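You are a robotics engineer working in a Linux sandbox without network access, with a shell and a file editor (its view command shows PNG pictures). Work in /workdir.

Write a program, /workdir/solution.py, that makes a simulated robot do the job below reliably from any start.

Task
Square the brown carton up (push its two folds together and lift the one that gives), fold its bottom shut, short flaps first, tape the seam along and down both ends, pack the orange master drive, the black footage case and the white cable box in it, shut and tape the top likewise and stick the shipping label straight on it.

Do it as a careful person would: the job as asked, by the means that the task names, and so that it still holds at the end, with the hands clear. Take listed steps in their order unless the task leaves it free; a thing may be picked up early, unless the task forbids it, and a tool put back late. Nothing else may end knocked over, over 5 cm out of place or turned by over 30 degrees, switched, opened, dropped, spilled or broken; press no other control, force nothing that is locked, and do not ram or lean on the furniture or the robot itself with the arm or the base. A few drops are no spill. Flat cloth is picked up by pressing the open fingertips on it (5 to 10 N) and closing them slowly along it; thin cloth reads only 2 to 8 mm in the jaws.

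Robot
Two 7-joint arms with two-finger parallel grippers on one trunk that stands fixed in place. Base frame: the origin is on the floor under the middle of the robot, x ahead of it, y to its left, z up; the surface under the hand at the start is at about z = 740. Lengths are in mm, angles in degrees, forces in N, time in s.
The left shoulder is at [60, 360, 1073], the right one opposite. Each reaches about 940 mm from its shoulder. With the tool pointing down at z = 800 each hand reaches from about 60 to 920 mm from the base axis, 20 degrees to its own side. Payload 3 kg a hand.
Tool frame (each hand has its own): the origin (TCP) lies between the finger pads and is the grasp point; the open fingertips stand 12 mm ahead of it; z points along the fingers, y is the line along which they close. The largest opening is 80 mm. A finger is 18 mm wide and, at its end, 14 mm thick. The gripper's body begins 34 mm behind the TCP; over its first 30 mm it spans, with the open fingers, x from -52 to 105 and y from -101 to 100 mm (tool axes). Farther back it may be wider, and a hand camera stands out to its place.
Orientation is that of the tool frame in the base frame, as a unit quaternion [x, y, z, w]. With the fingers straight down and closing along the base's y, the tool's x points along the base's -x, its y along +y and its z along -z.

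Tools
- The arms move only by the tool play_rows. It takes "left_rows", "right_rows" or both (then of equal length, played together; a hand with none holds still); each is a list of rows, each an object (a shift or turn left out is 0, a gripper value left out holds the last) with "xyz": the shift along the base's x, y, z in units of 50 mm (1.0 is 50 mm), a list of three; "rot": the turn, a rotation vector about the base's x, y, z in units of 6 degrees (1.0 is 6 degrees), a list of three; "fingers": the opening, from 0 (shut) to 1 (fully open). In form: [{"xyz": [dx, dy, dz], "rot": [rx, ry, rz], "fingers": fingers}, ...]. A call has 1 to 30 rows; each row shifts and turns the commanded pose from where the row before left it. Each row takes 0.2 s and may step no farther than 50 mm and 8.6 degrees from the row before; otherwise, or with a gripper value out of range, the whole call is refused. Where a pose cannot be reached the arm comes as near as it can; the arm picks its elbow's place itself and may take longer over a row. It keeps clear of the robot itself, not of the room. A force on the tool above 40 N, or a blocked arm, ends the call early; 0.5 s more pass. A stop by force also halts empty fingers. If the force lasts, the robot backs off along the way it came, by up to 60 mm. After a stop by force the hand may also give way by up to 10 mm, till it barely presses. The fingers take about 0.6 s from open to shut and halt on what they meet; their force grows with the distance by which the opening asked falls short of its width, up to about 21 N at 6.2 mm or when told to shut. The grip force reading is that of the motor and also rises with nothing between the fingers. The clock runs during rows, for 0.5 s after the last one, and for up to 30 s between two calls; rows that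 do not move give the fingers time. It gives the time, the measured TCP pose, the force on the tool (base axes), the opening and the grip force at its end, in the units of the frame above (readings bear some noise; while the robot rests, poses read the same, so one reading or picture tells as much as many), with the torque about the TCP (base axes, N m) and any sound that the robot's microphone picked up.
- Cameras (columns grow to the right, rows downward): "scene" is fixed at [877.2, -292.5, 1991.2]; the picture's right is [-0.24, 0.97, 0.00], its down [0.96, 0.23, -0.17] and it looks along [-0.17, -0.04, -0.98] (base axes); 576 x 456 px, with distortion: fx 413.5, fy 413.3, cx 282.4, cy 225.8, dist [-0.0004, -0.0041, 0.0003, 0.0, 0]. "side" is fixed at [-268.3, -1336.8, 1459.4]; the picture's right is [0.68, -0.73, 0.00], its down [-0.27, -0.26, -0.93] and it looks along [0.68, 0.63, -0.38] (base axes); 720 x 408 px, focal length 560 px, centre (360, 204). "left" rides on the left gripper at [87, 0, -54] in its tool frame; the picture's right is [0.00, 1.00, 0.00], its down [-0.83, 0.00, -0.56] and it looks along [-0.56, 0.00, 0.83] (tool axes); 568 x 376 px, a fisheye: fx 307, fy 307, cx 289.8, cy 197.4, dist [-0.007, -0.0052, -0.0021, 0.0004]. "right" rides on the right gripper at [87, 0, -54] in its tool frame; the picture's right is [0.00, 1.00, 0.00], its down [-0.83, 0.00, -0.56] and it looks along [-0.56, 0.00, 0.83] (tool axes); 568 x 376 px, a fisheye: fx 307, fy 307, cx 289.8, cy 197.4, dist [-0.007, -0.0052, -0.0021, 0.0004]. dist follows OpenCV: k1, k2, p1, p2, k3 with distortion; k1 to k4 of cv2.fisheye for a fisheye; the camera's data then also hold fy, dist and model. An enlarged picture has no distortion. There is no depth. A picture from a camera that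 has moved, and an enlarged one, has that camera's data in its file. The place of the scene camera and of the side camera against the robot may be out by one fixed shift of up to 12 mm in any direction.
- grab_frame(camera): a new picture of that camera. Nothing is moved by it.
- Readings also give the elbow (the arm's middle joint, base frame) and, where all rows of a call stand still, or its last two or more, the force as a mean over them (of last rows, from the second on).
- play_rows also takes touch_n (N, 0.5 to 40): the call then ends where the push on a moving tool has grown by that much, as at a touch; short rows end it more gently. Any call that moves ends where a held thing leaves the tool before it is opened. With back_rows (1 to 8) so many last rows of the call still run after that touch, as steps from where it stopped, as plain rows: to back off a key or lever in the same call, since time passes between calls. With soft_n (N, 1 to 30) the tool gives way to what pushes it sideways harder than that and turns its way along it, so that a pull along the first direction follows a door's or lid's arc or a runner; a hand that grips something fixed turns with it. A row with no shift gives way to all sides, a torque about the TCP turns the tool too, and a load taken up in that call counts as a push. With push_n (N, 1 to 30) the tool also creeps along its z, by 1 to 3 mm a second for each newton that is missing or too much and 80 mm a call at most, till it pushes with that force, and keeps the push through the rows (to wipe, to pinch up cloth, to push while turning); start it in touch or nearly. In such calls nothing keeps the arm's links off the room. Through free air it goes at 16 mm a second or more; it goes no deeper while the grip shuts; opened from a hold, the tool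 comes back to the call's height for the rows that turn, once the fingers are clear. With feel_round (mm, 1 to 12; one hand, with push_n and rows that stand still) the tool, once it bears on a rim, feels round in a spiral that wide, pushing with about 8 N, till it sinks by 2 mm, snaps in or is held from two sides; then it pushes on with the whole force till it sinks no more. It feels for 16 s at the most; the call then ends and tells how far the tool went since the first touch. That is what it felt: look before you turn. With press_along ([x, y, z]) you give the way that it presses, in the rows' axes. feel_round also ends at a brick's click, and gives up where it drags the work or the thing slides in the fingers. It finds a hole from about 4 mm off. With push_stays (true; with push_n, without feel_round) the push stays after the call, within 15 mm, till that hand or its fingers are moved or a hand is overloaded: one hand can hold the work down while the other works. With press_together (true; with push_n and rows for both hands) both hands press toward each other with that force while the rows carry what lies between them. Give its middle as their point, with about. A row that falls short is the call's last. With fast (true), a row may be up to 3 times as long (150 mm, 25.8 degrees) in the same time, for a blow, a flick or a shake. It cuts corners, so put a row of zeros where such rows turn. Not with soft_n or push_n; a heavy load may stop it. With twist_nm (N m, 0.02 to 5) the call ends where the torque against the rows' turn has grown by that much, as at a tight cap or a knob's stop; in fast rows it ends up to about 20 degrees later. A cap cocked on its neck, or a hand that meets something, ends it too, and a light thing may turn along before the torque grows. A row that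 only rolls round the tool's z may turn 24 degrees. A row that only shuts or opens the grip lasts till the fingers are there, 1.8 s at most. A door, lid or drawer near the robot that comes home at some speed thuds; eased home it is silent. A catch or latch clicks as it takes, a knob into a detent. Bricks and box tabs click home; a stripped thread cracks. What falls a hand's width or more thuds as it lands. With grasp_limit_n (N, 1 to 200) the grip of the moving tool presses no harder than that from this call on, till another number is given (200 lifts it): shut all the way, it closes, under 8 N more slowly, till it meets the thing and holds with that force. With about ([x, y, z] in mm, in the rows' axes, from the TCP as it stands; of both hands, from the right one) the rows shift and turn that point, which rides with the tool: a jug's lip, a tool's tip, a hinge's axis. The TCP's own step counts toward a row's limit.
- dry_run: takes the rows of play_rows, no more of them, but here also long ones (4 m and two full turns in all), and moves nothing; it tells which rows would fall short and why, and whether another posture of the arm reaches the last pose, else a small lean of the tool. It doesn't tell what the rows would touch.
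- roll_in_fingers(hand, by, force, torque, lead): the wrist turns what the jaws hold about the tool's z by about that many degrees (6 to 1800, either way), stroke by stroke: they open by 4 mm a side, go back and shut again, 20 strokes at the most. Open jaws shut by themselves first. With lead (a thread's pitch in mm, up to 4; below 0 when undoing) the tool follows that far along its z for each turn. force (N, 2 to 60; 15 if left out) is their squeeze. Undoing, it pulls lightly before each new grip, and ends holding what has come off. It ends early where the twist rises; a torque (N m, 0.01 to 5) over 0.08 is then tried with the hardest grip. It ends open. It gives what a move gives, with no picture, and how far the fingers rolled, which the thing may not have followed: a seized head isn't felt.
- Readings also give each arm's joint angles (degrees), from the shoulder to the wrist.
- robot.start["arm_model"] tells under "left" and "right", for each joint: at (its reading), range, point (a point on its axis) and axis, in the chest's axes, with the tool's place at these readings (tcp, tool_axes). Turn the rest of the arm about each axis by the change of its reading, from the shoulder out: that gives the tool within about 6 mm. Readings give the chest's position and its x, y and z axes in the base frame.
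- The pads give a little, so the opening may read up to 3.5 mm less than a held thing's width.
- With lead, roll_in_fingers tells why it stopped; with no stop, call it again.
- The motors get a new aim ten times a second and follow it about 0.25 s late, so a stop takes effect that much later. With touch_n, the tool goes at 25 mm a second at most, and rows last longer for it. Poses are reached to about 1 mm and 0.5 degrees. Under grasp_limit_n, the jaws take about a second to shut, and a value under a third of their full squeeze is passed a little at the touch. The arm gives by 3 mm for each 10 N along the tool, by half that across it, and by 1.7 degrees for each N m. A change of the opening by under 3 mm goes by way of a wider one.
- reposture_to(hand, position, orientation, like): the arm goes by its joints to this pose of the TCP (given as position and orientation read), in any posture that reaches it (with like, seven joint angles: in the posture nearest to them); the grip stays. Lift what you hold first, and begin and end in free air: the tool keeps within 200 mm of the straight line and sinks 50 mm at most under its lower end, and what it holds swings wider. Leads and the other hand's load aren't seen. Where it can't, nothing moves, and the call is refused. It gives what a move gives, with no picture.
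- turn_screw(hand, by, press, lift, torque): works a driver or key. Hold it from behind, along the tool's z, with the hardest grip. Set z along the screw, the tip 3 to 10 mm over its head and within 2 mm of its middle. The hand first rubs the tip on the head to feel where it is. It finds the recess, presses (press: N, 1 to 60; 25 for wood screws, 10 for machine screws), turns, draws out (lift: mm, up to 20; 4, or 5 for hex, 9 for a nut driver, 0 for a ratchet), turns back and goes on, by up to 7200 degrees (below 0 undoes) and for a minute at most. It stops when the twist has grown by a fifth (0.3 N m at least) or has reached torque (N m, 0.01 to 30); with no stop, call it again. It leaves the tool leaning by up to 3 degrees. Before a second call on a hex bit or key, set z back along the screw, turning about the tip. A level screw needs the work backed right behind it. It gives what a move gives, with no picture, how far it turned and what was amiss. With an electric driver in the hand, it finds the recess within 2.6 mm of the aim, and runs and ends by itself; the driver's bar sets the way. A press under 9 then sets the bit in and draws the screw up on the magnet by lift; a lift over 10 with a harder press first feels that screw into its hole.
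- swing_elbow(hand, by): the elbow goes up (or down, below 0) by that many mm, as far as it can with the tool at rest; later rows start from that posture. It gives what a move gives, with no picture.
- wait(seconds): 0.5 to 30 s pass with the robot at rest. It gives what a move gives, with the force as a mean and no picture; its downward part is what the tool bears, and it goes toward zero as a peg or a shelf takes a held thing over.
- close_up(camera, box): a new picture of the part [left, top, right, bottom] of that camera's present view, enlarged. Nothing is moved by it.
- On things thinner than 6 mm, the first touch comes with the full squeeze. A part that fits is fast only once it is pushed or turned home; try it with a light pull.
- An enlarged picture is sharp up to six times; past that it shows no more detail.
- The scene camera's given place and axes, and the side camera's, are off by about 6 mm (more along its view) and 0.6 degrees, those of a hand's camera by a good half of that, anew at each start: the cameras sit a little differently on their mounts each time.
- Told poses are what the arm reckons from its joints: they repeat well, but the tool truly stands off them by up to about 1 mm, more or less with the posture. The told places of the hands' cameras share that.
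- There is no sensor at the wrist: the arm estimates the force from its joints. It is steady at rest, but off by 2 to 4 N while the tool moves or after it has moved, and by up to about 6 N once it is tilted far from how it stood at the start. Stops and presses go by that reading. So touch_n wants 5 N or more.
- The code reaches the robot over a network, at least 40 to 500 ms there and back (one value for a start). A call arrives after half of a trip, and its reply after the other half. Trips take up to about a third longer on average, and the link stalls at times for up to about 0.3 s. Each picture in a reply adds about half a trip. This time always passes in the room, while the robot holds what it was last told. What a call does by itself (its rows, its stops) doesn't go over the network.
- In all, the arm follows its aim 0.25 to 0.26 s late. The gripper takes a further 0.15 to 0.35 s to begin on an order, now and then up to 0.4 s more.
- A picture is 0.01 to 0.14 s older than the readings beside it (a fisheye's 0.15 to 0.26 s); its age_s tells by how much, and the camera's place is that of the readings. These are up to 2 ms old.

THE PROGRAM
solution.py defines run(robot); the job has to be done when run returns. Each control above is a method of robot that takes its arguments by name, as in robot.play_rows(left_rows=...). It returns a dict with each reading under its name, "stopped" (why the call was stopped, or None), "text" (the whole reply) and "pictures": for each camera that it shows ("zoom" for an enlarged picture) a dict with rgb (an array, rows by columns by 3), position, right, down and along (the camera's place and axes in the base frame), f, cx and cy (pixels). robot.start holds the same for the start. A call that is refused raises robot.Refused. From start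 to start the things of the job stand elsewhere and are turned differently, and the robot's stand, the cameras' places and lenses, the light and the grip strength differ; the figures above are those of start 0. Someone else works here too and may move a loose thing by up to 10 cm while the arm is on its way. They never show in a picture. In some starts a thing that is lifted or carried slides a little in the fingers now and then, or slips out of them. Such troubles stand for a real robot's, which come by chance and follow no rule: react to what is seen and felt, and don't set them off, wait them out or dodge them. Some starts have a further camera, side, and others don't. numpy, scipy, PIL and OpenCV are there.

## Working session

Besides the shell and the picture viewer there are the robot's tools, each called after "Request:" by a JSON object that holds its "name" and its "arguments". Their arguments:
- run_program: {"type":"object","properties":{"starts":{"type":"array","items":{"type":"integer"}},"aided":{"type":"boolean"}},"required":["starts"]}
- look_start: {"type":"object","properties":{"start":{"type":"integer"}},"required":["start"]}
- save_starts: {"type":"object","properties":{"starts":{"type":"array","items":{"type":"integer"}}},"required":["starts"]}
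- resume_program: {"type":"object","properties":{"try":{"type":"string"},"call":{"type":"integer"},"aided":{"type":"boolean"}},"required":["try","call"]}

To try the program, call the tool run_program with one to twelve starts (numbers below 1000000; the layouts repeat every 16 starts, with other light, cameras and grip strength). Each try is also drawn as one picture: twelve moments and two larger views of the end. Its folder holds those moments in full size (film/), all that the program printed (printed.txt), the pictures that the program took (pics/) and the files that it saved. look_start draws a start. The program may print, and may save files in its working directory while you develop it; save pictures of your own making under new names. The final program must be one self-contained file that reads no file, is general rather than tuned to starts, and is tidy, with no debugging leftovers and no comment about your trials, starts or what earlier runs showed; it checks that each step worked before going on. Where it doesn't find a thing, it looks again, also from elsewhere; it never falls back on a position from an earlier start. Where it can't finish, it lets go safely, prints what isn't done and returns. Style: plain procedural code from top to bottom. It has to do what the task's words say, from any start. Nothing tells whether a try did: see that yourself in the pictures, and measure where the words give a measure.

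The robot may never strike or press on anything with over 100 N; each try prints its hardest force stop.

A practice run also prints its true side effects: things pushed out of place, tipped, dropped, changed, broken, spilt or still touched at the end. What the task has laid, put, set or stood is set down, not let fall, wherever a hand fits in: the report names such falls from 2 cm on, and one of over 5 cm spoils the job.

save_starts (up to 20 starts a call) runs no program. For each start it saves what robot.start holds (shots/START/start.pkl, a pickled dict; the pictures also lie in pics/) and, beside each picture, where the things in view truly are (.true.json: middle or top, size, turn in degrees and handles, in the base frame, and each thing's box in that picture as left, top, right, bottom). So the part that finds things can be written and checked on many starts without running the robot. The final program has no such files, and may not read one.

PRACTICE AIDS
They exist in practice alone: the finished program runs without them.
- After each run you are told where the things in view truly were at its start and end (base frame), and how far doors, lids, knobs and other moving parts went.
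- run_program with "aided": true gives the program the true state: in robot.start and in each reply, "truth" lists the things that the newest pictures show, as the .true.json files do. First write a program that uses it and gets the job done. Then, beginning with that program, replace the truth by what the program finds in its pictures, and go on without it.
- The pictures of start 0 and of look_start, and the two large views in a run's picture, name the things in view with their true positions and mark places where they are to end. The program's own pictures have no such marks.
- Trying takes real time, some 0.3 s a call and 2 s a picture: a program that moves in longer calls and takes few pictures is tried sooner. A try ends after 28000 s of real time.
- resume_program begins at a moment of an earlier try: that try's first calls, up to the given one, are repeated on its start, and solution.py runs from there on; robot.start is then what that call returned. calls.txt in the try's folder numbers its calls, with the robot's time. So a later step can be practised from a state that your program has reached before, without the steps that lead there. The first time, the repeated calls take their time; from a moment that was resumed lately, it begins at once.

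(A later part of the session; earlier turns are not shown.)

```bash
cd /workdir && cat src/c_vision.py src/d_find.py
```

```text
# ---------------------------------------------------------------- pictures

def project(view, points):
    """Picture coordinates of points in the base frame."""
    x, y, z = np.moveaxis((np.asarray(points, float) - view['position']) @ view['axes'], -1, 0)
    k = view.get('dist')
    if view.get('model') == 'fisheye':
        radius = np.hypot(x, y) + 1e-9
        angle = np.arctan2(radius, z)
        scale = angle * np.polyval([k[3], k[2], k[1], k[0], 1], angle ** 2) / radius
    elif k is not None:
        scale = np.polyval([k[4], k[1], k[0], 1], np.minimum((x * x + y * y) / z ** 2, 1.5)) / z
    else:
        scale = 1 / z
    return np.stack([view['cx'] + view['f'] * x * scale, view['cy'] + view.get('fy', view['f']) * y * scale], -1) - 0.5


def as_view(picture, correction=np.zeros(6)):
    """A picture with its camera's place and axes, shifted and turned by the correction."""
    axes = np.column_stack([picture['right'], picture['down'], picture['along']])
    turn = Rotation.from_rotvec(correction[3:], degrees=True).as_matrix()
    return dict(picture, position=picture['position'] + correction[:3], axes=turn @ axes)


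def tone(view, kind):
    """How saturated, warm, green and so on each pixel is. Ratios make contrasts independent of the light."""
    if kind == 'saturated':
        r, _, b = np.moveaxis(cv2.GaussianBlur(view['rgb'].astype(np.float32), (0, 0), 2), -1, 0)
        return (r - b) / (r + b + 2)
    r, g, b = np.moveaxis(np.log(view['rgb'].astype(np.float32) + 12), -1, 0)
    return {'warm': r - b, 'green': g - r, 'red': r - g, 'crimson': r - 2 * g + b, 'yellow': g - b,
            'bright': (r + b) / 2, 'dark': -g}[kind]


def sample(view, kind, points):
    """The picture's tone at points of the base frame."""
    return map_coordinates(tone(view, kind), project(view, points).T[::-1], order=1, mode='nearest').T


def region(view, corners):
    """Which pixels lie inside the corners' outline."""
    hull = cv2.convexHull(np.round(project(view, corners)).astype(np.int32))
    return cv2.fillConvexPoly(np.zeros(view['rgb'].shape[:2], np.uint8), hull, 1) > 0


def rectify(view, image, centre, rows, columns, reach, grain):
    """The image redrawn on a square of a plane, grain mm a pixel; NaN where the picture does not show it."""
    steps = np.arange(-round(reach / grain), round(reach / grain) + 1) * grain
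    points = centre + steps[:, None, None] * rows + steps[None, :, None] * columns
    pixels = project(view, points).astype(np.float32)
    return cv2.remap(image, pixels[..., 0], pixels[..., 1], cv2.INTER_LINEAR, borderValue=np.nan), points


def print_on(view, spot, height, reach):
    """The fine detail of a level square round the spot, a millimetre a pixel."""
    image, axes = cv2.GaussianBlur(tone(view, 'bright'), (0, 0), 1), rot(Z, spot[2])
    flat = np.nan_to_num(rectify(view, image, at(spot, height * Z), axes[:, 0], axes[:, 1], reach + 8, 1)[0], nan=image.mean())
    return (cv2.GaussianBlur(flat, (0, 0), 1.2) - cv2.GaussianBlur(flat, (0, 0), 3))[8:-8, 8:-8]


def likeness(name, view, spot, height, slack):
    """How well the print seen on a thing earlier matches the picture, at most slack mm from the spot."""
    pattern = state['prints'][name]
    shown = print_on(view, spot, height, len(pattern) // 2 + slack)
    return max(cv2.matchTemplate(cv2.resize(shown, None, fx=scale, fy=scale), pattern, cv2.TM_CCOEFF_NORMED).max()
               for scale in (0.92, 0.96, 1, 1.04, 1.08))


def find_patches(view, kind, patches, centre, reach, yaws=range(-90, 90, 6), allowed=None, grain=3):
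    """Spot and contrast of the best match for level rectangles (u, v, length, width) that stand out on all sides."""
    image = tone(view, kind)
    margin = np.abs(patches).max() + 5 * grain
    best = (None, -np.inf)
    for yaw in yaws:
        flat, points = rectify(view, image, centre, rot(Z, yaw) @ X, rot(Z, yaw) @ Y, reach + margin, grain)
        inner, outer = np.nan_to_num(flat, nan=image.min()), np.nan_to_num(flat, nan=np.median(image))
        contrasts = []
        for patch in np.array(patches) / grain:
            half = np.round(patch[2:] / 2).astype(int)
            for step, size in (((1, 0), (2 * half[1] - 1, 3)), ((0, 1), (3, 2 * half[0] - 1))):
                bands = cv2.blur(inner, size), cv2.blur(outer, size)
                for sign in (-1, 1):
                    inside, outside = (np.roll(band, -np.round(patch[:2] + sign * (half + gap) * step).astype(int), (0, 1))
                                       for band, gap in zip(bands, (-2, 3)))
                    contrasts.append(inside - outside)
        response = np.sort(np.reshape(contrasts, (-1, 4, *flat.shape)), 1)[:, :2].mean(1).min(0)
        response[np.linalg.norm(points - centre, axis=-1) > reach] = -9
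        if allowed:
            response[~allowed(points)] = -9
        index = np.unravel_index(response.argmax(), response.shape)
        if response[index] > best[1]:
            best = (vec(*points[index][:2], yaw), float(response[index]))
    return best


def outline(view, corners):
    """Points along the edges of the corners' outline in the picture, with each edge's outward normal and length."""
    pixels = project(view, corners)
    hull = pixels[cv2.convexHull(pixels.astype(np.float32), returnPoints=False)[:, 0]]
    edges = np.roll(hull, -1, 0) - hull
    lengths = np.linalg.norm(edges, axis=1) + 1e-9
    return hull[:, None] + edges[:, None] * np.linspace(0.06, 0.94, 24)[:, None], edges[:, ::-1] * (1, -1) / lengths[:, None], lengths


def outline_contrast(view, image, parts, offset, creases):
    """Inner less outer tone along the parts' common outline; with creases, the steps of tone along all their outlines."""
    outlines = [outline(view, part) for part in parts]
    total = weight = 1e-9
    for points, normals, lengths in outlines:
        inner, outer = (map_coordinates(image, (points + s * offset * normals[:, None]).T[::-1], order=1, mode='nearest').T
                        for s in (-1, 1))
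        shown = np.ones(inner.shape)
        for others, outward, _ in outlines:
            if others is not points and not creases:
                beyond = (points + normals[:, None]) @ outward.T - np.sum(others[:, 0] * outward, 1)
                shown *= np.clip(beyond.max(-1) / 2, 0, 1)
        contrasts = np.sum((inner - outer) * shown, 1) / (shown.sum(1) + 1e-9)
        total += np.tanh(2 * (np.abs(contrasts) if creases else contrasts)) / 2 @ (lengths * shown.mean(1))
        weight += lengths @ shown.mean(1)
    return total / weight


def fit_outline(view, kind, shape, guesses, blurs=(8, 4, 1.5), creases=False):
    """Moves the spot, and the shape's own further values, until the shape's outlines lie on edges of the picture.

    Gives the values and the mean contrast along the outlines.
    """
    image, guesses = tone(view, kind), np.atleast_2d(guesses).astype(float)
    values = guesses[0]
    corners = shape(*values[3:])[0]
    per_mm = view['f'] / np.linalg.norm(at(values, corners.mean(0)) - view['position'])
    units = np.ones(len(values))
    units[2:] = np.degrees(2 / np.ptp(corners[:, :2], axis=0).max())

    def misfit(trial, blurred, offset):
        return -outline_contrast(view, blurred, [at(trial, part) for part in shape(*trial[3:])], offset, creases)

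    for blur in blurs:
        blurred = cv2.GaussianBlur(image, (0, 0), 0.7 * blur * per_mm)
        offset = max(blur * per_mm, 1)
        values = min(guesses, key=lambda guess: misfit(guess, blurred, offset))
        simplex = np.vstack([values, values + np.diag(units) * blur])
        result = minimize(misfit, values, (blurred, offset), 'Nelder-Mead',
                          options={'initial_simplex': simplex, 'xatol': 0.05, 'fatol': 1e-4})
        guesses = [result.x]
    dbg_fit(view, shape, result.x, -result.fun)  #D
    return result.x, -result.fun


def find_fingers(view, position, rotation):
    """Where the upper face of the shut fingertips shows in the picture, or None."""
    grain = 0.4
    flat, points = rectify(view, view['rgb'].min(2).astype(np.float32), position + rotation @ FINGER_FACE,
                           rotation[:, 2], rotation[:, 1], 64, grain)
    template = np.zeros((111, 151), np.float32)
    finger = np.array([(8.2, 9), (13.4, 9), (13.4, -8), (24.5, -25), (24.5, -28), (19.6, -28), (8.2, -10.5)])
    for s in (-1, 1):
        cv2.fillPoly(template, [np.round((finger * (s, 1) / grain + (75, 70)) * 16).astype(np.int32)], 1, shift=4)
    match = cv2.matchTemplate(np.nan_to_num(flat), cv2.GaussianBlur(template, (0, 0), 1), cv2.TM_CCOEFF_NORMED)
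    _, best, _, (column, row) = cv2.minMaxLoc(match)
    return project(view, points[row + 70, column + 75]) if best > 0.5 else None


def camera_correction(sightings):
    """The shift and turn of the camera that best explain (picture, point, pixel) sightings."""
    def residuals(correction):
        misses = [(project(as_view(picture, correction), point) - pixel)
                  * np.linalg.norm(point - picture['position']) / picture['f'] for picture, point, pixel in sightings]
        return np.r_[np.ravel(misses) / 0.6, correction[:3] / 8, correction[3:] / 0.8]

    return least_squares(residuals, np.zeros(6), loss='soft_l1', f_scale=2).x


# ---------------------------------------------------------------- finding things

def camera_view(camera, picture):
    calibrated = camera == state['overview'] and (camera == 'scene' or is_parked(camera))
    return dict(as_view(picture, state['correction'] * calibrated), camera=camera, picture=picture)


def look(camera=None):
    """The camera's picture, or else the overview, of things as they have been since the last move."""
    camera = camera or state['overview']
    if camera not in state['views']:
        state['views'][camera] = camera_view(camera, call('grab_frame', camera=camera)['pictures'][camera])
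    return state['views'][camera]


def look_closer(view, point, radius):
    """An enlarged picture, from the view's camera, of what lies within the radius of the point."""
    size = vec(*view['rgb'].shape[1::-1])
    half = size / 2 * min(1, 2 * view['f'] * radius / np.linalg.norm(point - view['position']) / size.min())
    middle = np.clip(project(view, point), half, size - half)
    reply = call('close_up', camera=view['camera'], box=[int(v) for v in (*(middle - half), *(middle + half))])
    return camera_view(view['camera'], reply['pictures']['zoom'])


def looks(name, place):
    """Pictures in which to seek a thing until it is found: the overview, then a hand's from both sides of the place."""
    park()
    yield look()
    hand = 'left' if place[1] > -100 else 'right'
    for side in (-90, 90):
        dbg('   LOOK AGAIN', name)  #D
        above = vec(min(place[0], 600), place[1] + side, 1130), rot(Y, 20) @ DOWN
        move(gate(hand), {hand: above}, step=49, grip=80, may_stop=True)
        yield look(hand)
    raise Unfinished(f'the {name} is not to be seen')


def remember(name, spot, parts):
    """Keeps the scene camera's picture of a thing that has been found."""
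    park()
    state['seen'][name] = look('scene'), at(spot, np.vstack(parts))


def check_unmoved(name):
    """Raises if mat has come bare where the thing was last seen."""
    before, corners = state['seen'][name]
    old, new = tone(before, 'green'), tone(look('scene'), 'green')
    mat = np.percentile(old[region(before, at(state['mat'], block(*MAT_SIZE, MAT)))], 75)
    bared = region(before, corners) & (old < mat - 0.4) & (new > mat - 0.12)
    dbg_bared(cv2.erode(bared.astype(np.uint8), np.ones((2, 2))).sum())  #D
    require(cv2.erode(bared.astype(np.uint8), np.ones((2, 2))).sum() < 25, f'the {name} was moved meanwhile')


def find_mat():
    place = vec(600, -200, MAT)
    for view in looks('packing mat', place):
        spot, contrast = find_patches(view, 'green', [(0, 0, *MAT_SIZE)], place, 400, range(-12, 13, 2), grain=8)
        if contrast > 0.06:
            state['mat'] = fit_outline(view, 'green', lambda: [rim_points((0, 0, 0), *MAT_SIZE)], spot, (8, 4))[0]
            return


def calibrate():
    """Shows the overview's camera a hand's fingertips in several places, and corrects the camera's pose."""
    hand, middle = ('right', state['mat'][1]) if state['overview'] == 'scene' else ('left', -130)
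    view, s, sightings = look(), SIDE[hand], []
    halfway, level = (rot(X, -s * lean) @ rot(Z, 90 * s) @ DOWN for lean in (40, 80))
    move(gate(hand), {hand: (vec(450, 450 * s, 1120), halfway)}, step=49, grip=0)
    for x, y, z in ((500, 120, 1050), (680, 120, 900), (680, -120, 1050), (500, -120, 880), (590, 0, 860), (590, 0, 1080)):
        go(hand, (vec(x, middle + s * y, z), level), step=49, may_stop=True)
        position, rotation = measured(hand)
        picture = look_closer(view, position, 80)['picture']
        pixel = find_fingers(as_view(picture), position, rotation)
        if pixel is not None:
            sightings.append((picture, position + rotation @ FINGER_FACE, pixel))
    require(len(sightings) >= 4, 'the camera does not show the fingers')
    state['correction'] = camera_correction(sightings)
    dbg('correction', len(sightings), fm(state['correction'], 2))  #D


def find_label():
    place = at(state['mat'], (90, 310, LABEL_Z))
    for view in looks('label', place):
        spot, contrast = find_patches(view, 'bright', [(0, 0, *LABEL_SIZE)], place, 130, range(-40, 41, 5))
        if contrast > 0.35:
            view = look_closer(view, at(spot, LABEL_Z * Z), 100)
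            state['label'] = fit_outline(view, 'bright', lambda: [block(*LABEL_SIZE, LABEL_Z)], spot, (4, 1.5))[0]
            state['prints']['label'] = print_on(view, state['label'], LABEL_Z, 31)
            return park()


def gun_shape():
    hub = [ROLL + (37 * cos(angle), 37 * sin(angle), GUN_Z + 24) for angle in range(0, 360, 20)]
    return [HANDLE + block(131, 24, GUN_Z - 13, GUN_Z + 9), np.array(hub)]


def gun_parts():
    """The handle, the roll, and the roller with the tape that runs to it."""
    def drum(centre, radius):
        return [centre + (radius * cos(angle), radius * sin(angle), z) for angle in range(0, 360, 20) for z in (-24, 24)]

    return HANDLE + block(131, 24, -14, 11), drum(ROLL, ROLL_RADIUS), drum(ROLLER, ROLLER_RADIUS) + drum(ROLL + (38, 37, 0), 1)


def gun_points(stance, points):
    """Where points of the gun are, in its spot's axes, as it lies that way."""
    turn = rot(Y, -stance[1]) @ rot(X, stance[0])
    return np.asarray(points) @ turn.T + (MAT - np.min(np.vstack(gun_parts()) @ turn[2])) * Z


def fit_gun(view, handle, stances):
    """Fits the gun's outline in each stance, from where its handle shows. Gives the best contrast, spot and stance."""
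    fits, sight = [], at(handle, GUN_Z * Z) - view['position']
    for stance in stances:
        parts = [gun_points(stance, part) for part in gun_parts()]
        middle = gun_points(stance, HANDLE)
        place = view['position'] + sight * (middle[2] - view['position'][2]) / sight[2]
        for turn in (0, 180):
            guesses = [(*at((*place[:2], yaw), (x, y, 0) - middle)[:2], yaw)
                       for yaw in handle[2] + turn + np.arange(-32, 33, 8) for x in (-30, -15, 0, 15, 30) for y in (-10, 0, 10)]
            fits.append((*fit_outline(view, 'red', lambda: parts, guesses, (8, 3))[::-1], stance))
    if len(stances) > 1 or max(f[0] for f in fits) < .27: dbg(f"[{D['n']}] gun", *(f'{s[0]}:{fm(v)} c{c:.2f}' for c, v, s in sorted(fits, key=lambda f: -f[0])[:3]), dbg_true('red tape gun'))  #D
    return max(fits, key=lambda fit: fit[0])


def find_gun():
    """Finds the tape gun, and tells which way up it lies."""
    dropped = 'tape gun' in state['lifted']
    place = at(state['mat'], (0, -280, GUN_Z))
    for view in looks('tape gun', place):
        handle, contrast = find_patches(view, 'crimson', [(0, 0, 131, 27)], place, 560 if dropped else 330,
                                        allowed=lambda points: on_table(points) | on_table(points + 180 * X))
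        dbg_low('handle', contrast, 0.45)  #D
        if contrast > 0.25:
            view = look_closer(view, at(handle, GUN_Z * Z), 240 if dropped else 200)
            contrast, spot, stance = fit_gun(view, handle, STANCES if dropped else [READY])
            if contrast > 0.19:
                if stance == READY:
                    spot = fit_outline(view, 'red', gun_shape, spot, (3, 1.5))[0]
                state['gun'] = vec(*spot[:2], wrap(spot[2]))
                remember('tape gun', spot, gun_shape())
                return stance


def on_table(points):
    return np.abs(within(state['mat'], points)[..., 0] - 100) < MAT_SIZE[0] / 2 + 110


def ground(spot):
    """Height of what an item lies on: the mat, the table, or the edge between them."""
    inside = np.min(np.divide(MAT_SIZE, 2) - np.abs(within(state['mat'], (*spot[:2], 0))[:2]))
    return np.interp(inside, (-45, 15), (TABLE, MAT))


def item_top(name, spot):
    return ground(spot) + ITEMS[name]['size'][2]


def search_item(name, view, place, reach):
    """Rough spot and contrast of an item. One with a sticker shows as two patches, unless it has fallen on its face."""
    def allowed(points):
        free = on_table(points) & (np.abs(within(state['label'], points)[..., :2] - (26, 0)).max(-1) > 70)
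        if 'carton' in state['seen']:
            hidden = region(view, state['seen']['carton'][1])
            free &= ~map_coordinates(hidden, project(view, points).T[::-1], order=0).T
        return free

    item = ITEMS[name]
    (length, width, height), sticker = item['size'], item['sticker']
    whole, ends = [(0, 0, length, width)], [(s * (length + sticker) / 4, 0, (length - sticker) / 2, width) for s in (-1, 1)]
    for patches in [whole] if not sticker else [ends, whole] if name in state['lifted'] else [ends]:
        spot, contrast = find_patches(view, item['tone'], patches, place + (height - 4) * Z, reach, allowed=allowed)
        if contrast > 0.28:
            break
    return spot, contrast


def fit_item(name, view, spot):
    item, base = ITEMS[name], ground(spot)
    length, width, height = item['size']
    if item['sticker']:
        parts = [np.vstack([block(length, width, base + 4, base + height - 4), block(length - 8, width - 8, base, base + height)])]
    else:
        parts = [block(length, width, base, base + height), block(length, width, base + height)]
    return fit_outline(view, item['tone'], lambda: parts, spot, (5, 2.5, 1), creases=not item['sticker'])[0]


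def find_items():
    """Finds the items that are still to be packed: where they last lay, or else anywhere on the left."""
    place = at(state['mat'], (0, 330, MAT))
    for name, last in state['items'].items():
        for view in looks(name, place):
            spot, contrast = (None, 0) if last is None else search_item(name, view, at(last, MAT * Z), 25)
            if contrast < 0.3:
                spot, contrast = search_item(name, view, place, 480)
            if contrast > 0.2:
                view = look_closer(view, at(spot, (MAT + 12) * Z), 100)
                spot = state['items'][name] = fit_item(name, view, spot)
                state['prints'][name] = print_on(view, spot, item_top(name, spot), 20)
                dbg_item(name, spot, contrast)  #D
                break
    park()


def flat_shape():
    return [block(*FLAT_SIZE, MAT + 1, MAT + 12)]


def lying_shape(skew):
    """The opened carton on a long wall, its short walls that far off their usual lean; the spot is the lower wall's."""
    floor = block(2 * HALF_LONG + CARD, FLAT_SIZE[1], MAT + 1)
    return [np.vstack([floor, floor + vec(cos(LYING_ANGLE + skew), 0, sin(LYING_ANGLE + skew)) * 2 * HALF_SHORT + 5 * Z])]


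def flap_point(side, half, crease, angle, radius, gap):
    """A point off the outer face of a flap that is folded in by the angle, and that face's normal."""
    normal = vec(0, side * cos(angle), sin(angle))
    return vec(0, side * (half - radius * sin(angle)), crease + radius * cos(angle)) + normal * (CARD + gap), normal


def standing_shape(middle, short=0, long=0):
    """The carton with its walls' middle at that height and its upper flaps folded in by these angles."""
    def flap(side, half, crease, angle, width):
        return np.array([flap_point(side, half + CARD / 2, middle + crease, angle, radius, -gap * CARD)[0] + x * width / 2 * X
                         for radius in (0, FLAP) for gap in (0.5, 1.5) for x in (-1, 1)])

    parts = [block(2 * (HALF_LONG + CARD) - 1, 2 * (HALF_SHORT + CARD) - 1, MAT + 1, middle + SHORT_CREASE + 1)]
    parts += [flap(s, HALF_SHORT, LONG_CREASE, long, 2 * HALF_LONG - 5) for s in (-1, 1)]
    parts += [flap(s, HALF_LONG, SHORT_CREASE, short, 2 * HALF_SHORT - 7)[:, [1, 0, 2]] for s in (-1, 1)]
    if short == long:
        parts = [np.vstack(parts)]
    return lambda skew: [part + np.outer(part[:, 1] * sin(skew), X) for part in parts]


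def upended_shape(skew):
    """The carton on a short wall, its open top toward the robot."""
    return [block(2 * LONG_CREASE + FLAP, 2 * (HALF_SHORT + CARD), MAT + 1, 2 * ON_SHORT_WALL - MAT) - FLAP / 2 * X
            + np.outer(np.repeat((-1, 1), 4), HALF_LONG * sin(skew) * Y)]


def find_flat_carton():
    """Finds the flat carton; its x runs from the upper short wall to the upper long one, as the slots between the flaps tell."""
    place = at(state['mat'], (MAT + 10) * Z)
    for view in looks('flat carton', place):
        spot, contrast = find_patches(view, 'warm', [(0, 0, *FLAT_SIZE)], place, 300, range(-90, 90, 3), grain=6)
        if contrast > 0.2:
            view = look_closer(view, at(spot, MAT * Z), 270)
            spot = fit_outline(view, 'warm', flat_shape, spot, (8, 4, 2))[0]
            u, v = np.meshgrid(HALF_LONG - HALF_SHORT + np.arange(-12, 13), np.r_[-125:-60:3, 62:125:3])
            profiles = [sample(view, 'dark', at(spot, np.dstack([s * u, v, np.full_like(u, MAT + 11)]))).mean(0) for s in (-1, 1)]
            turned = np.argmax([profile.max() - np.median(profile) for profile in profiles])
            state['carton'] = vec(*spot[:2], wrap(spot[2] + 90 + 180 * turned) - 90)
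            dbg('flat', state['carton'])  #D
            return remember('carton', spot, flat_shape())


def find_carton(*shapes):
    """Finds the carton near where it was left. Tells whether it is more like the first of the shapes than like the others."""
    place, offsets = at(state['carton'], ON_FLAPS * Z), range(-100, 101, 25)
    guesses = [(*state['carton'] + (x, y, yaw), 0) for x in offsets for y in offsets for yaw in (0, -12, 12, -24, 24)]
    for view in looks('carton', place):
        view = look_closer(view, place, 260)
        fits = [fit_outline(view, 'warm', shape, guesses, (12, 5, 1.5)) for shape in shapes]
        best = np.argmax([contrast for _, contrast in fits])
        fit, contrast = fits[best]
        dbg_carton(view, shapes[best], fit, [contrast for _, contrast in fits])  #D
        if contrast > 0.14:
            state.update(carton=fit[:3], skew=fit[3])
            remember('carton', fit, shapes[best](fit[3]))
            return best == 0


def tape_contrast(view, places, along):
    """How much warmer, or brighter with glare, the seam shows at each of these places than the card on both sides."""
    patch = np.array([u * along + v * Y for u in range(-4, 5, 2) for v in range(-6, 7, 2)])
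    patches = at(lengthwise(), [[place + y * Y + patch for y in (-46, 0, 46)] for place in places])
    tones = [np.median(sample(view, kind, patches), axis=-1) for kind in ('warm', 'bright')]
    return np.max([np.min(values[:, 1:2] - values[:, ::2], axis=1) for values in tones], axis=0)


def seam_places(top):
    return [vec(x, 11, top) for x in range(-110, 111, 5)]


# ---------------------------------------------------------------- room to work

def fixtures():
    """The label feeder and the tape gun as blocks, each (spot, length, width, top)."""
    def part(spot, offset, *size):
        return (vec(*at(spot, offset)[:2], spot[2]), *size)

    label, gun = state['label'], state['gun']
    return [(label, *LABEL_SIZE, LABEL_Z), part(label, 26 * X, 120, 120, LABEL_Z),
            part(gun, HANDLE, 140, 24, GUN_Z + 13), part(gun, ROLLER + (-25, 12, 0), 75, 50, GUN_Z + 24),
            *(part(gun, ROLL, 108 * cos(angle), 108 * sin(angle), GUN_Z + 24) for angle in (15, 35, 55, 75))]


def item_blocks(without=None):
    return [(spot, *ITEMS[name]['size'][:2], MAT + ITEMS[name]['size'][2])
            for name, spot in state['items'].items() if name != without]


def obstacles(without=None):
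    return fixtures() + item_blocks(without)


def clearance(points, blocks):
    """The least distance of the points from the blocks; below zero if one lies inside."""
    least = np.inf
    for spot, length, width, top in blocks:
        outside = np.abs(within(spot, points)) - (length / 2, width / 2, top)
        least = min(least, np.min(np.linalg.norm(np.maximum(outside, 0), axis=-1) + np.minimum(outside.max(-1), 0)))
    return least


def hand_points(pose, width):
    """Points on the outside of a hand whose fingers are that far apart."""
    points = [(x, s * (width / 2 + y), z) for x in (-10, 10) for s in (-1, 1) for y, z in ((0, 12), (14, 12), (25, -25))]
    points += [(s * x, y, z) for s in (-1, 1) for y in range(-100, 101, 20) for x, z in ((20, -34), (30, -108))]
    points += [(x, y, z) for y in (-15, 15) for x, z in ((-52, -40), (60, -60), (99, -46), (112, -62))]
    points += [(r * cos(angle), r * sin(angle), z) for r, z in ((55, -150), (110, -190)) for angle in range(0, 360, 30)]
    return pose[0] + np.array(points) @ pose[1].T


def rim_points(spot, length, width):
    """Points round the foot of a rectangle."""
    along = np.linspace(-0.5, 0.5, 17)
    return at(spot, [(u * length, v * width, MAT) for u in along for v in along if max(abs(u), abs(v)) == 0.5])
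```

```bash
cd /workdir && cat src/e_carton.py src/z_run.py
```

```text
# ---------------------------------------------------------------- squaring the carton up

def work_spot():
    """Where on the mat both arms reach the carton well, its seam pointing at the right shoulder."""
    x, y = state['mat'][:2]
    x, y = np.clip(595, x - 85, x + 70), np.clip(-270, y - 20, y + 25)
    return vec(x, y, bearing('right', (x, y)))


def taping_spot(middle):
    """Where the level tape gun passes the right shoulder, and the hand that holds it is above the table or off its edge."""
    x = np.clip(590, state['mat'][0] - 85, state['mat'][0] + (95 if middle == ON_FLAPS else -35))
    return vec(x, np.interp(x, (460, 610), (-335, -260)), np.interp(x, (560, 610), (22, 10)))


def lengthwise():
    """The carton's spot with x along its long walls, away from the robot."""
    return vec(*state['carton'][:2], wrap(state['carton'][2], 180))


def crosswise():
    """The carton's spot with x along its short walls, away from the robot."""
    return vec(*state['carton'][:2], wrap(state['carton'][2] + 90, 180))


def flat_route():
    """Spots on the flat carton's way to where both hands have room at its folds: first off its neighbours, then round."""
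    def room(spot):
        hands = fold_hands(spot + (0, 0, 90), 1.6, -7)
        points = np.vstack([hand_points(hands['left'], 0), hand_points(hands['right'], 20), rim_points(spot, *FLAT_SIZE)])
        return min(clearance(points, fixtures()), 5), min(clearance(points, item_blocks()), 6)

    start, mat = state['carton'], state['mat']
    offset = np.r_[within(mat, (*start[:2], 0))[:2] + 20, start[2] + 90 - mat[2]]
    if np.all(np.abs(offset) < (40, 35, 6)) and min(room(start)) > 2:
        return [start]
    end = max((vec(*at(mat, (x, y, 0))[:2], mat[2] - 90) for x in (-25, -40, -10) for y in (-15, -25, -5, -35)), key=room)
    if np.all(np.abs(end - start) < 4):
        return [start]
    middle = vec((start[0] + end[0]) / 2, mat[1] - 14 if abs(end[2] - start[2]) > 10 else end[1], start[2])
    return [start, *np.linspace(middle, end, 9)]


def drag_flat_carton(route):
    """Presses the flat carton with both hands and slides it along the route."""
    line = rot(Z, -(route[0][2] + route[-1][2]) / 2) @ Y

    def hands(spot, heights):
        yaw = (spot[2] - (route[0][2] + route[-1][2]) / 2) / 2
        return {hand: by_tips(at(spot, 105 * s * line + heights[hand] * Z), rot(Z, yaw) @ rot(X, -12 * s) @ rot(Z, -90 * s) @ DOWN)
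                for hand, s in SIDE.items()}

    heights = dict.fromkeys(SIDE, MAT + 22)
    move(gate(*SIDE), raised(hands(route[0], heights), 200), raised(hands(route[0], heights), 30), grip=20)
    check_unmoved('carton')
    move(hands(route[0], heights), step=10)
    for hand in SIDE:
        require(touch(hand, -22 * Z), 'the flat carton was not felt')
        heights[hand] = measured(hand)[0][2] - 14
    move(*(hands(spot, heights) for spot in route), step=12)
    note('dragged')  #D
    move(raised(hands(route[-1], heights), 200))


def fold_hands(spot, angle, squeeze, slide=0, tip=1.6, lean=8, press=0):
    """The hands on the two folds, with the lower short wall raised to the angle and the lower long wall to tip."""
    hinge = vec(-25, HALF_SHORT - HALF_LONG + slide, MAT)
    left = hinge + 2 * HALF_LONG * vec(0, cos(tip), sin(tip)) + (0, -squeeze, -1.8)
    right = hinge + (2 * HALF_SHORT - press) * vec(0, -cos(angle), sin(angle)) + (0, squeeze, 3.6)
    stop, hook = rot(X, -lean) @ rot(Z, -90) @ DOWN, rot(X, 10.4 + tip) @ DOWN
    return {'left': pose_at(spot, left - stop @ (-9, 0, 11), stop),
            'right': pose_at(spot, right - hook @ (0, -10, 8), hook)}


def open_carton():
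    """Pushes the two folds together, lifts the one that gives, and bends the corners past square so that they stay."""
    spot = crosswise()
    hands, slide = partial(fold_hands, spot), state['mat'][1] - 110 - spot[1]
    beside = hands(1.6, -7)
    move(gate(*SIDE), raised(beside, 200), raised(beside, 40), grip={'left': 0, 'right': 20})
    check_unmoved('carton')
    move(raised(beside, 5), step=10)
    move(beside, step=0.6)
    note('beside')  #D
    move(hands(1.6, 0), hands(2, 8), step=1.5)
    note('pushed')  #D
    move(*(hands(*stage) for stage in ((4, 8), (6, 7), (10, 5), (16, 3), (25, 1.5), (40, 0.5, 0, 2), (55, 0.5, 0, 2.6))), step=5)
    note('55')  #D
    free = force('right')[2]
    stages = ((56, 4, 12), (62, 8, 25), (72, 13, 36), (82, 17, 44), (88, 17, 45))
    move(*(hands(angle, 0.5, slide, tip, lean) for angle, tip, lean in stages), step=7, turn=3)
    move(hands(88, 0.5, slide, 16, 43, 1), step=1.5)
    note('88')  #D
    upright = force('right')[2] - free > 3
    shift('left', 15 * Y, step=2, may_stop=True)
    shift('left', vec(-40, 60, 200))
    require(upright, 'the carton did not open')
    bends = ((95, 1), (108, 0.5), (120, 0), (130, 0), (115, 0), (100, 0), (85, 0), (100, 0), (115, 0), (130, 0))
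    returns = [(angle, -1) for angle in range(118, 60, -12)]
    go('right', *(hands(angle, 0, slide, 0, press=press)['right'] for angle, press in bends), step=7)
    note('130')  #D
    go('right', *(hands(angle, 0, slide, 0, press=press)['right'] for angle, press in returns), step=8)
    shift('right', vec(0, -30, 10), step=5)
    shift('right', 120 * Z)
    state['carton'] = vec(*at(spot, (0, HALF_SHORT + slide, 0))[:2], state['carton'][2])


def square_up():
    for _ in range(6):
        find_label()
        find_gun()
        find_items()
        find_flat_carton()
        route = flat_route()
        fold = (*at(route[-1], (-FLAT_SIZE[0] / 2 - 14, -25, 0))[:2], route[-1][2])
        needed = [(spot, *FLAT_SIZE, MAT + 13) for spot in route[1:]] + [(fold, 26, 30, MAT + 13)]
        if items_on(needed):
            move_item_aside(items_on(needed)[0], needed, [(route[0], *FLAT_SIZE, MAT + 13)])
        elif len(route) > 1:
            drag_flat_carton(route)
        else:
            open_carton()
            find_carton(lying_shape)
            return require(state['skew'] > -20, 'the carton fell flat again')
    raise Unfinished('the flat carton could not be laid ready')


# ---------------------------------------------------------------- turning the carton

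def roll(start, end, half_gap, heights, pitch, hold, angle=90):
    """Squeezes the carton between both hands and turns it forward by the angle while it goes from spot to spot.

    heights are those of the walls' middle before, during and after; hold is where the hands bear on the walls.
    """
    def hands(part, height, gap):
        turn, spot, poses = rot(Y, angle * part), start + (end - start) * part, {}
        for hand, s in SIDE.items():
            # A carton that is turned to the left needs a flatter left hand, or the forearm cannot twist far enough.
            lean = np.interp(spot[2], (8, 18), (65, 77)) if hand == 'left' and angle and half_gap == HALF_SHORT else 65
            rotation = rot(Y, pitch) @ rot(X, -lean * s) @ rot(Z, 90 * s) @ DOWN
            position = hold + s * (half_gap + CARD + gap) * Y - rotation @ (9, 0, 12)
            poses[hand] = pose_at(spot, height * Z + turn @ position, turn @ rotation)
        return poses

    (before, during, after), lift = heights, 25 if angle else 0
    if is_parked('left'):
        outside = hands(0, 1060, 120)
        move(gate(*SIDE), step=49, grip=80)
        reposture('left', outside['left'], (25, 35, 10, 100, 90, 45, 5))
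        reposture('right', outside['right'], (-12, 30, -17, 110, 60, 92, -10))
        check_unmoved('carton')
    move(hands(0, before + 60, 45), hands(0, before, 35), hands(0, before, 30), step=25)
    free = force('left') - force('right')
    note('beside', q=True)  #D
    move(hands(0, before, 10), step=10)
    move(hands(0, before, -3.5), step=3)
    state['begun'].add('roll')
    note('squeezed')  #D
    move(hands(0, before + lift, -3.5), hands(0.25, during, -3.5), hands(0.5, during, -3.5), hands(0.75, during, -3.5),
         hands(1, after + lift, -3.5), hands(1, after + lift / 4, -3.5), step=12, turn=4)
    note('rolled', q=True)  #D
    held = (force('left') - force('right') - free)[1] > 4
    move(hands(1, after, -3.5), hands(1, after, 8), step=3)
    move(hands(1, after + 55, 14), hands(0.5, after + 70, 50), step=20)
    state['carton'] = vec(*end[:2], state['carton'][2] + end[2] - start[2])
    require(held, 'the carton slipped from between the hands')


def leave_sideways():
    """Takes both hands from the carton's sides up past its flaps."""
    move({hand: (vec(*state['aim'][hand][0][:2], 1050) + (-90, 50 * s, 0), state['aim'][hand][1]) for hand, s in SIDE.items()},
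         may_stop=True)


def shove_carton(middle, target):
    """Slides the shut carton to the target spot between both hands."""
    park()
    roll(lengthwise(), target, HALF_SHORT, (middle, middle + 2, middle), 12, 33 * Z, angle=0)
    leave_sideways()


def stand_bottom_up():
    standing, again = standing_shape(ON_FLAPS), 'roll' in state['begun']
    if find_carton(lying_shape, standing) if again else find_carton(lying_shape):
        start = vec(*at(state['carton'], HALF_SHORT * cos(LYING_ANGLE + state['skew']) * X)[:2], crosswise()[2])
        roll(start, work_spot(), HALF_LONG, (ON_LONG_WALL - 2, 930, ON_FLAPS), -45, vec(-2, 0, 32))
        leave_sideways()
        require(find_carton(standing, lying_shape), 'the carton does not stand')


def turn_over():
    """Rolls the carton forward onto a short wall, and from there onto its taped bottom."""
    def bottom_is_up():
        dbg(f'   face {np.median(tape_contrast(look(), seam_places(ON_FLAPS + LONG_CREASE), X)):.2f}')  #D
        return np.median(tape_contrast(look(), seam_places(ON_FLAPS + LONG_CREASE), X)) > 0.05

    state['carton'], spot = lengthwise(), work_spot()
    spot[1] = min(spot[1], state['mat'][1] + 5)
    standing, again = standing_shape(ON_BOTTOM), 'roll' in state['begun']
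    if find_carton(standing, upended_shape) if again else find_carton(standing):
        if again and not bottom_is_up():
            return
        roll(lengthwise(), spot * (1, 1, 0) + (25, 0, 0), HALF_SHORT, (ON_FLAPS, 945, ON_SHORT_WALL), -45, vec(-2, 0, 2))
    roll(lengthwise(), spot, HALF_SHORT, (ON_SHORT_WALL, 895, ON_BOTTOM), -62, vec(-33, 0, 1))
    leave_sideways()
    require(find_carton(standing, upended_shape) and not bottom_is_up(), 'the carton is not open at the top')


def slide_carton(middle, target):
    """Pinches an upright long flap and leads the carton to the target spot."""
    start = vec(*state['carton'][:2], wrap(state['carton'][2] + 35, 180) - 35)
    edge = middle + LONG_CREASE + FLAP

    def pinch(spot, height):
        return pose_at(spot, (0, -HALF_SHORT - CARD / 2, edge + height), DOWN)

    move(gate('right'), {'right': pinch(start, 60)}, step=49, grip=50)
    check_unmoved('carton')
    go('right', pinch(start, -20), step=15)
    fingers(0, 'right')
    note('pinched', 'r')  #D
    require(1 < opening('right') < 8, 'the flap is not between the fingers')
    go('right', *(pinch(spot, -19) for spot in np.linspace(start, target, 9)), step=12, turn=5)
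    note('slid', 'r')  #D
    fingers(50, 'right')
    go('right', pinch(target, 60))
    state['carton'] = np.array(target)


# ---------------------------------------------------------------- folding

def fold_short_flaps(middle):
    """Folds both short flaps in at once, and on past level by closing the fingers, so that they stay down."""
    spot = crosswise()

    def hands(angle, radius, gap=-2):
        poses = {}
        for hand, s in SIDE.items():
            rotation = rot(X, -15 * s) @ DOWN
            point, normal = flap_point(s, HALF_LONG, middle + SHORT_CREASE, angle, radius, gap)
            corner = min((rotation @ (0, -s * y, 12) for y in (40, 54)), key=normal.dot)
            poses[hand] = pose_at(spot, point + 29 * X - corner, rotation)
        return poses

    move(gate(*SIDE), raised(hands(0, 62, 20), 90), step=49, grip=80)
    check_unmoved('carton')
    move(hands(0, 62, 15), step=20)
    move(*(hands(angle, 62) for angle in (0, 20, 40, 60, 74)), step=8)
    for _ in range(2):
        move(*(hands(angle, 50) for angle in (90, 110, 125)), step=8)
        fingers(15, *SIDE, may_stop=True)
        note('bent')  #D
        fingers(80, *SIDE, may_stop=True)
        move(*(hands(angle, 50, 0) for angle in (110, 90, 72)), step=8, grip=80)
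    move(raised(hands(72, 50, 0), 110), step=20)


def fold_long_flaps(middle):
    """Folds both long flaps shut at once, a few times over to weaken their creases."""
    spot = lengthwise()

    def hands(angle, radius=62, gap=-3):
        poses = {}
        for hand, s in SIDE.items():
            rotation = rot(X, -30 * s) @ rot(Z, -90 * s) @ DOWN
            point, normal = flap_point(s, HALF_SHORT, middle + LONG_CREASE, angle, radius, gap)
            poses[hand] = pose_at(spot, *by_tips(point + normal * 9 * abs(normal @ rotation[:, 0]), rotation))
        return poses

    move(gate(*SIDE), raised(hands(0, gap=30), 90), step=49, grip=80)
    check_unmoved('carton')
    move(hands(0, gap=20), step=20)
    move(hands(0, 65), hands(20, 65), step=5)
    note('20')  #D
    for _ in range(3):
        move(*(hands(angle) for angle in (40, 60, 75, 90)), step=7)
        if _ == 2: note('90')  #D
        move(*(hands(angle, gap=0) for angle in (75, 60, 40)), step=10)
    move(raised(hands(20, gap=30), 60))


def fold_shut(middle):
    all_up, short_in, all_in = standing_shape(middle), standing_shape(middle, 90), standing_shape(middle, 90, SPRUNG_ANGLE)
    across = work_spot() - (0, 0, 90)
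    find_carton(all_up, short_in)
    if not near(state['carton'], across, 50, 15):
        slide_carton(middle, across)
        find_carton(all_up, short_in)
    fold_short_flaps(middle)
    require(find_carton(short_in, all_up), 'the short flaps did not stay down')
    slide_carton(middle, taping_spot(middle))
    find_carton(short_in)
    fold_long_flaps(middle)
    require(find_carton(all_in, short_in), 'the long flaps did not stay folded')

# ---------------------------------------------------------------- the job

def look_round():
    """Finds the mat and calibrates the overview. The right hand's camera stands in for a scene camera that looks from the side."""
    state['overview'] = 'scene' if state['robot'].start['pictures']['scene']['along'][2] < -sin(55) else 'right'
    park()
    find_mat()
    calibrate()
    park()
    find_mat()


STEPS = [
    ('look round', look_round),
    ('square the carton up', square_up),
    ('stand the carton bottom up', stand_bottom_up),
    ('fold the bottom shut', fold_shut, ON_FLAPS),
    ('tape the bottom', tape_seam, ON_FLAPS),
    ('turn the carton over', turn_over),
    *((f'pack the {name}', pack_item, name) for name in ITEMS),
    ('fold the top shut', fold_shut, ON_BOTTOM),
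    ('tape the top', tape_seam, ON_BOTTOM),
    ('stick the label on', stick_label),
]


def succeeds(name, step, *arguments):
    try:
        step(*arguments)
    except (Unfinished, state['robot'].Refused) as trouble:
        print(f'An attempt to {name} failed: {trouble}')
        dbg_crash('RETRY')  #D
        return False
    except Exception:  #D
        dbg_crash('CRASH')  #D
        raise  #D
    return True


def run(robot):
    state.update(robot=robot, reply=robot.start, heard='', correction=np.zeros(6), items=dict.fromkeys(ITEMS),
                 views={}, seen={}, prints={}, held={}, lifted=set(), doubted=np.zeros(3), greyness=0)
    state['aim'] = {hand: measured(hand) for hand in SIDE}
    for number, step in enumerate(STEPS):
        if not dbg_step(number, step[0]): continue  #D
        failures, state['begun'] = 0, set()
        while not succeeds(*step):
            failures += 1
            if not succeeds('let go', let_go) or failures == 6:
                print('Not done: ' + '; '.join(name for name, *_ in STEPS[number:]))
                return
    print('Done: the carton is packed, taped and labelled.')
```

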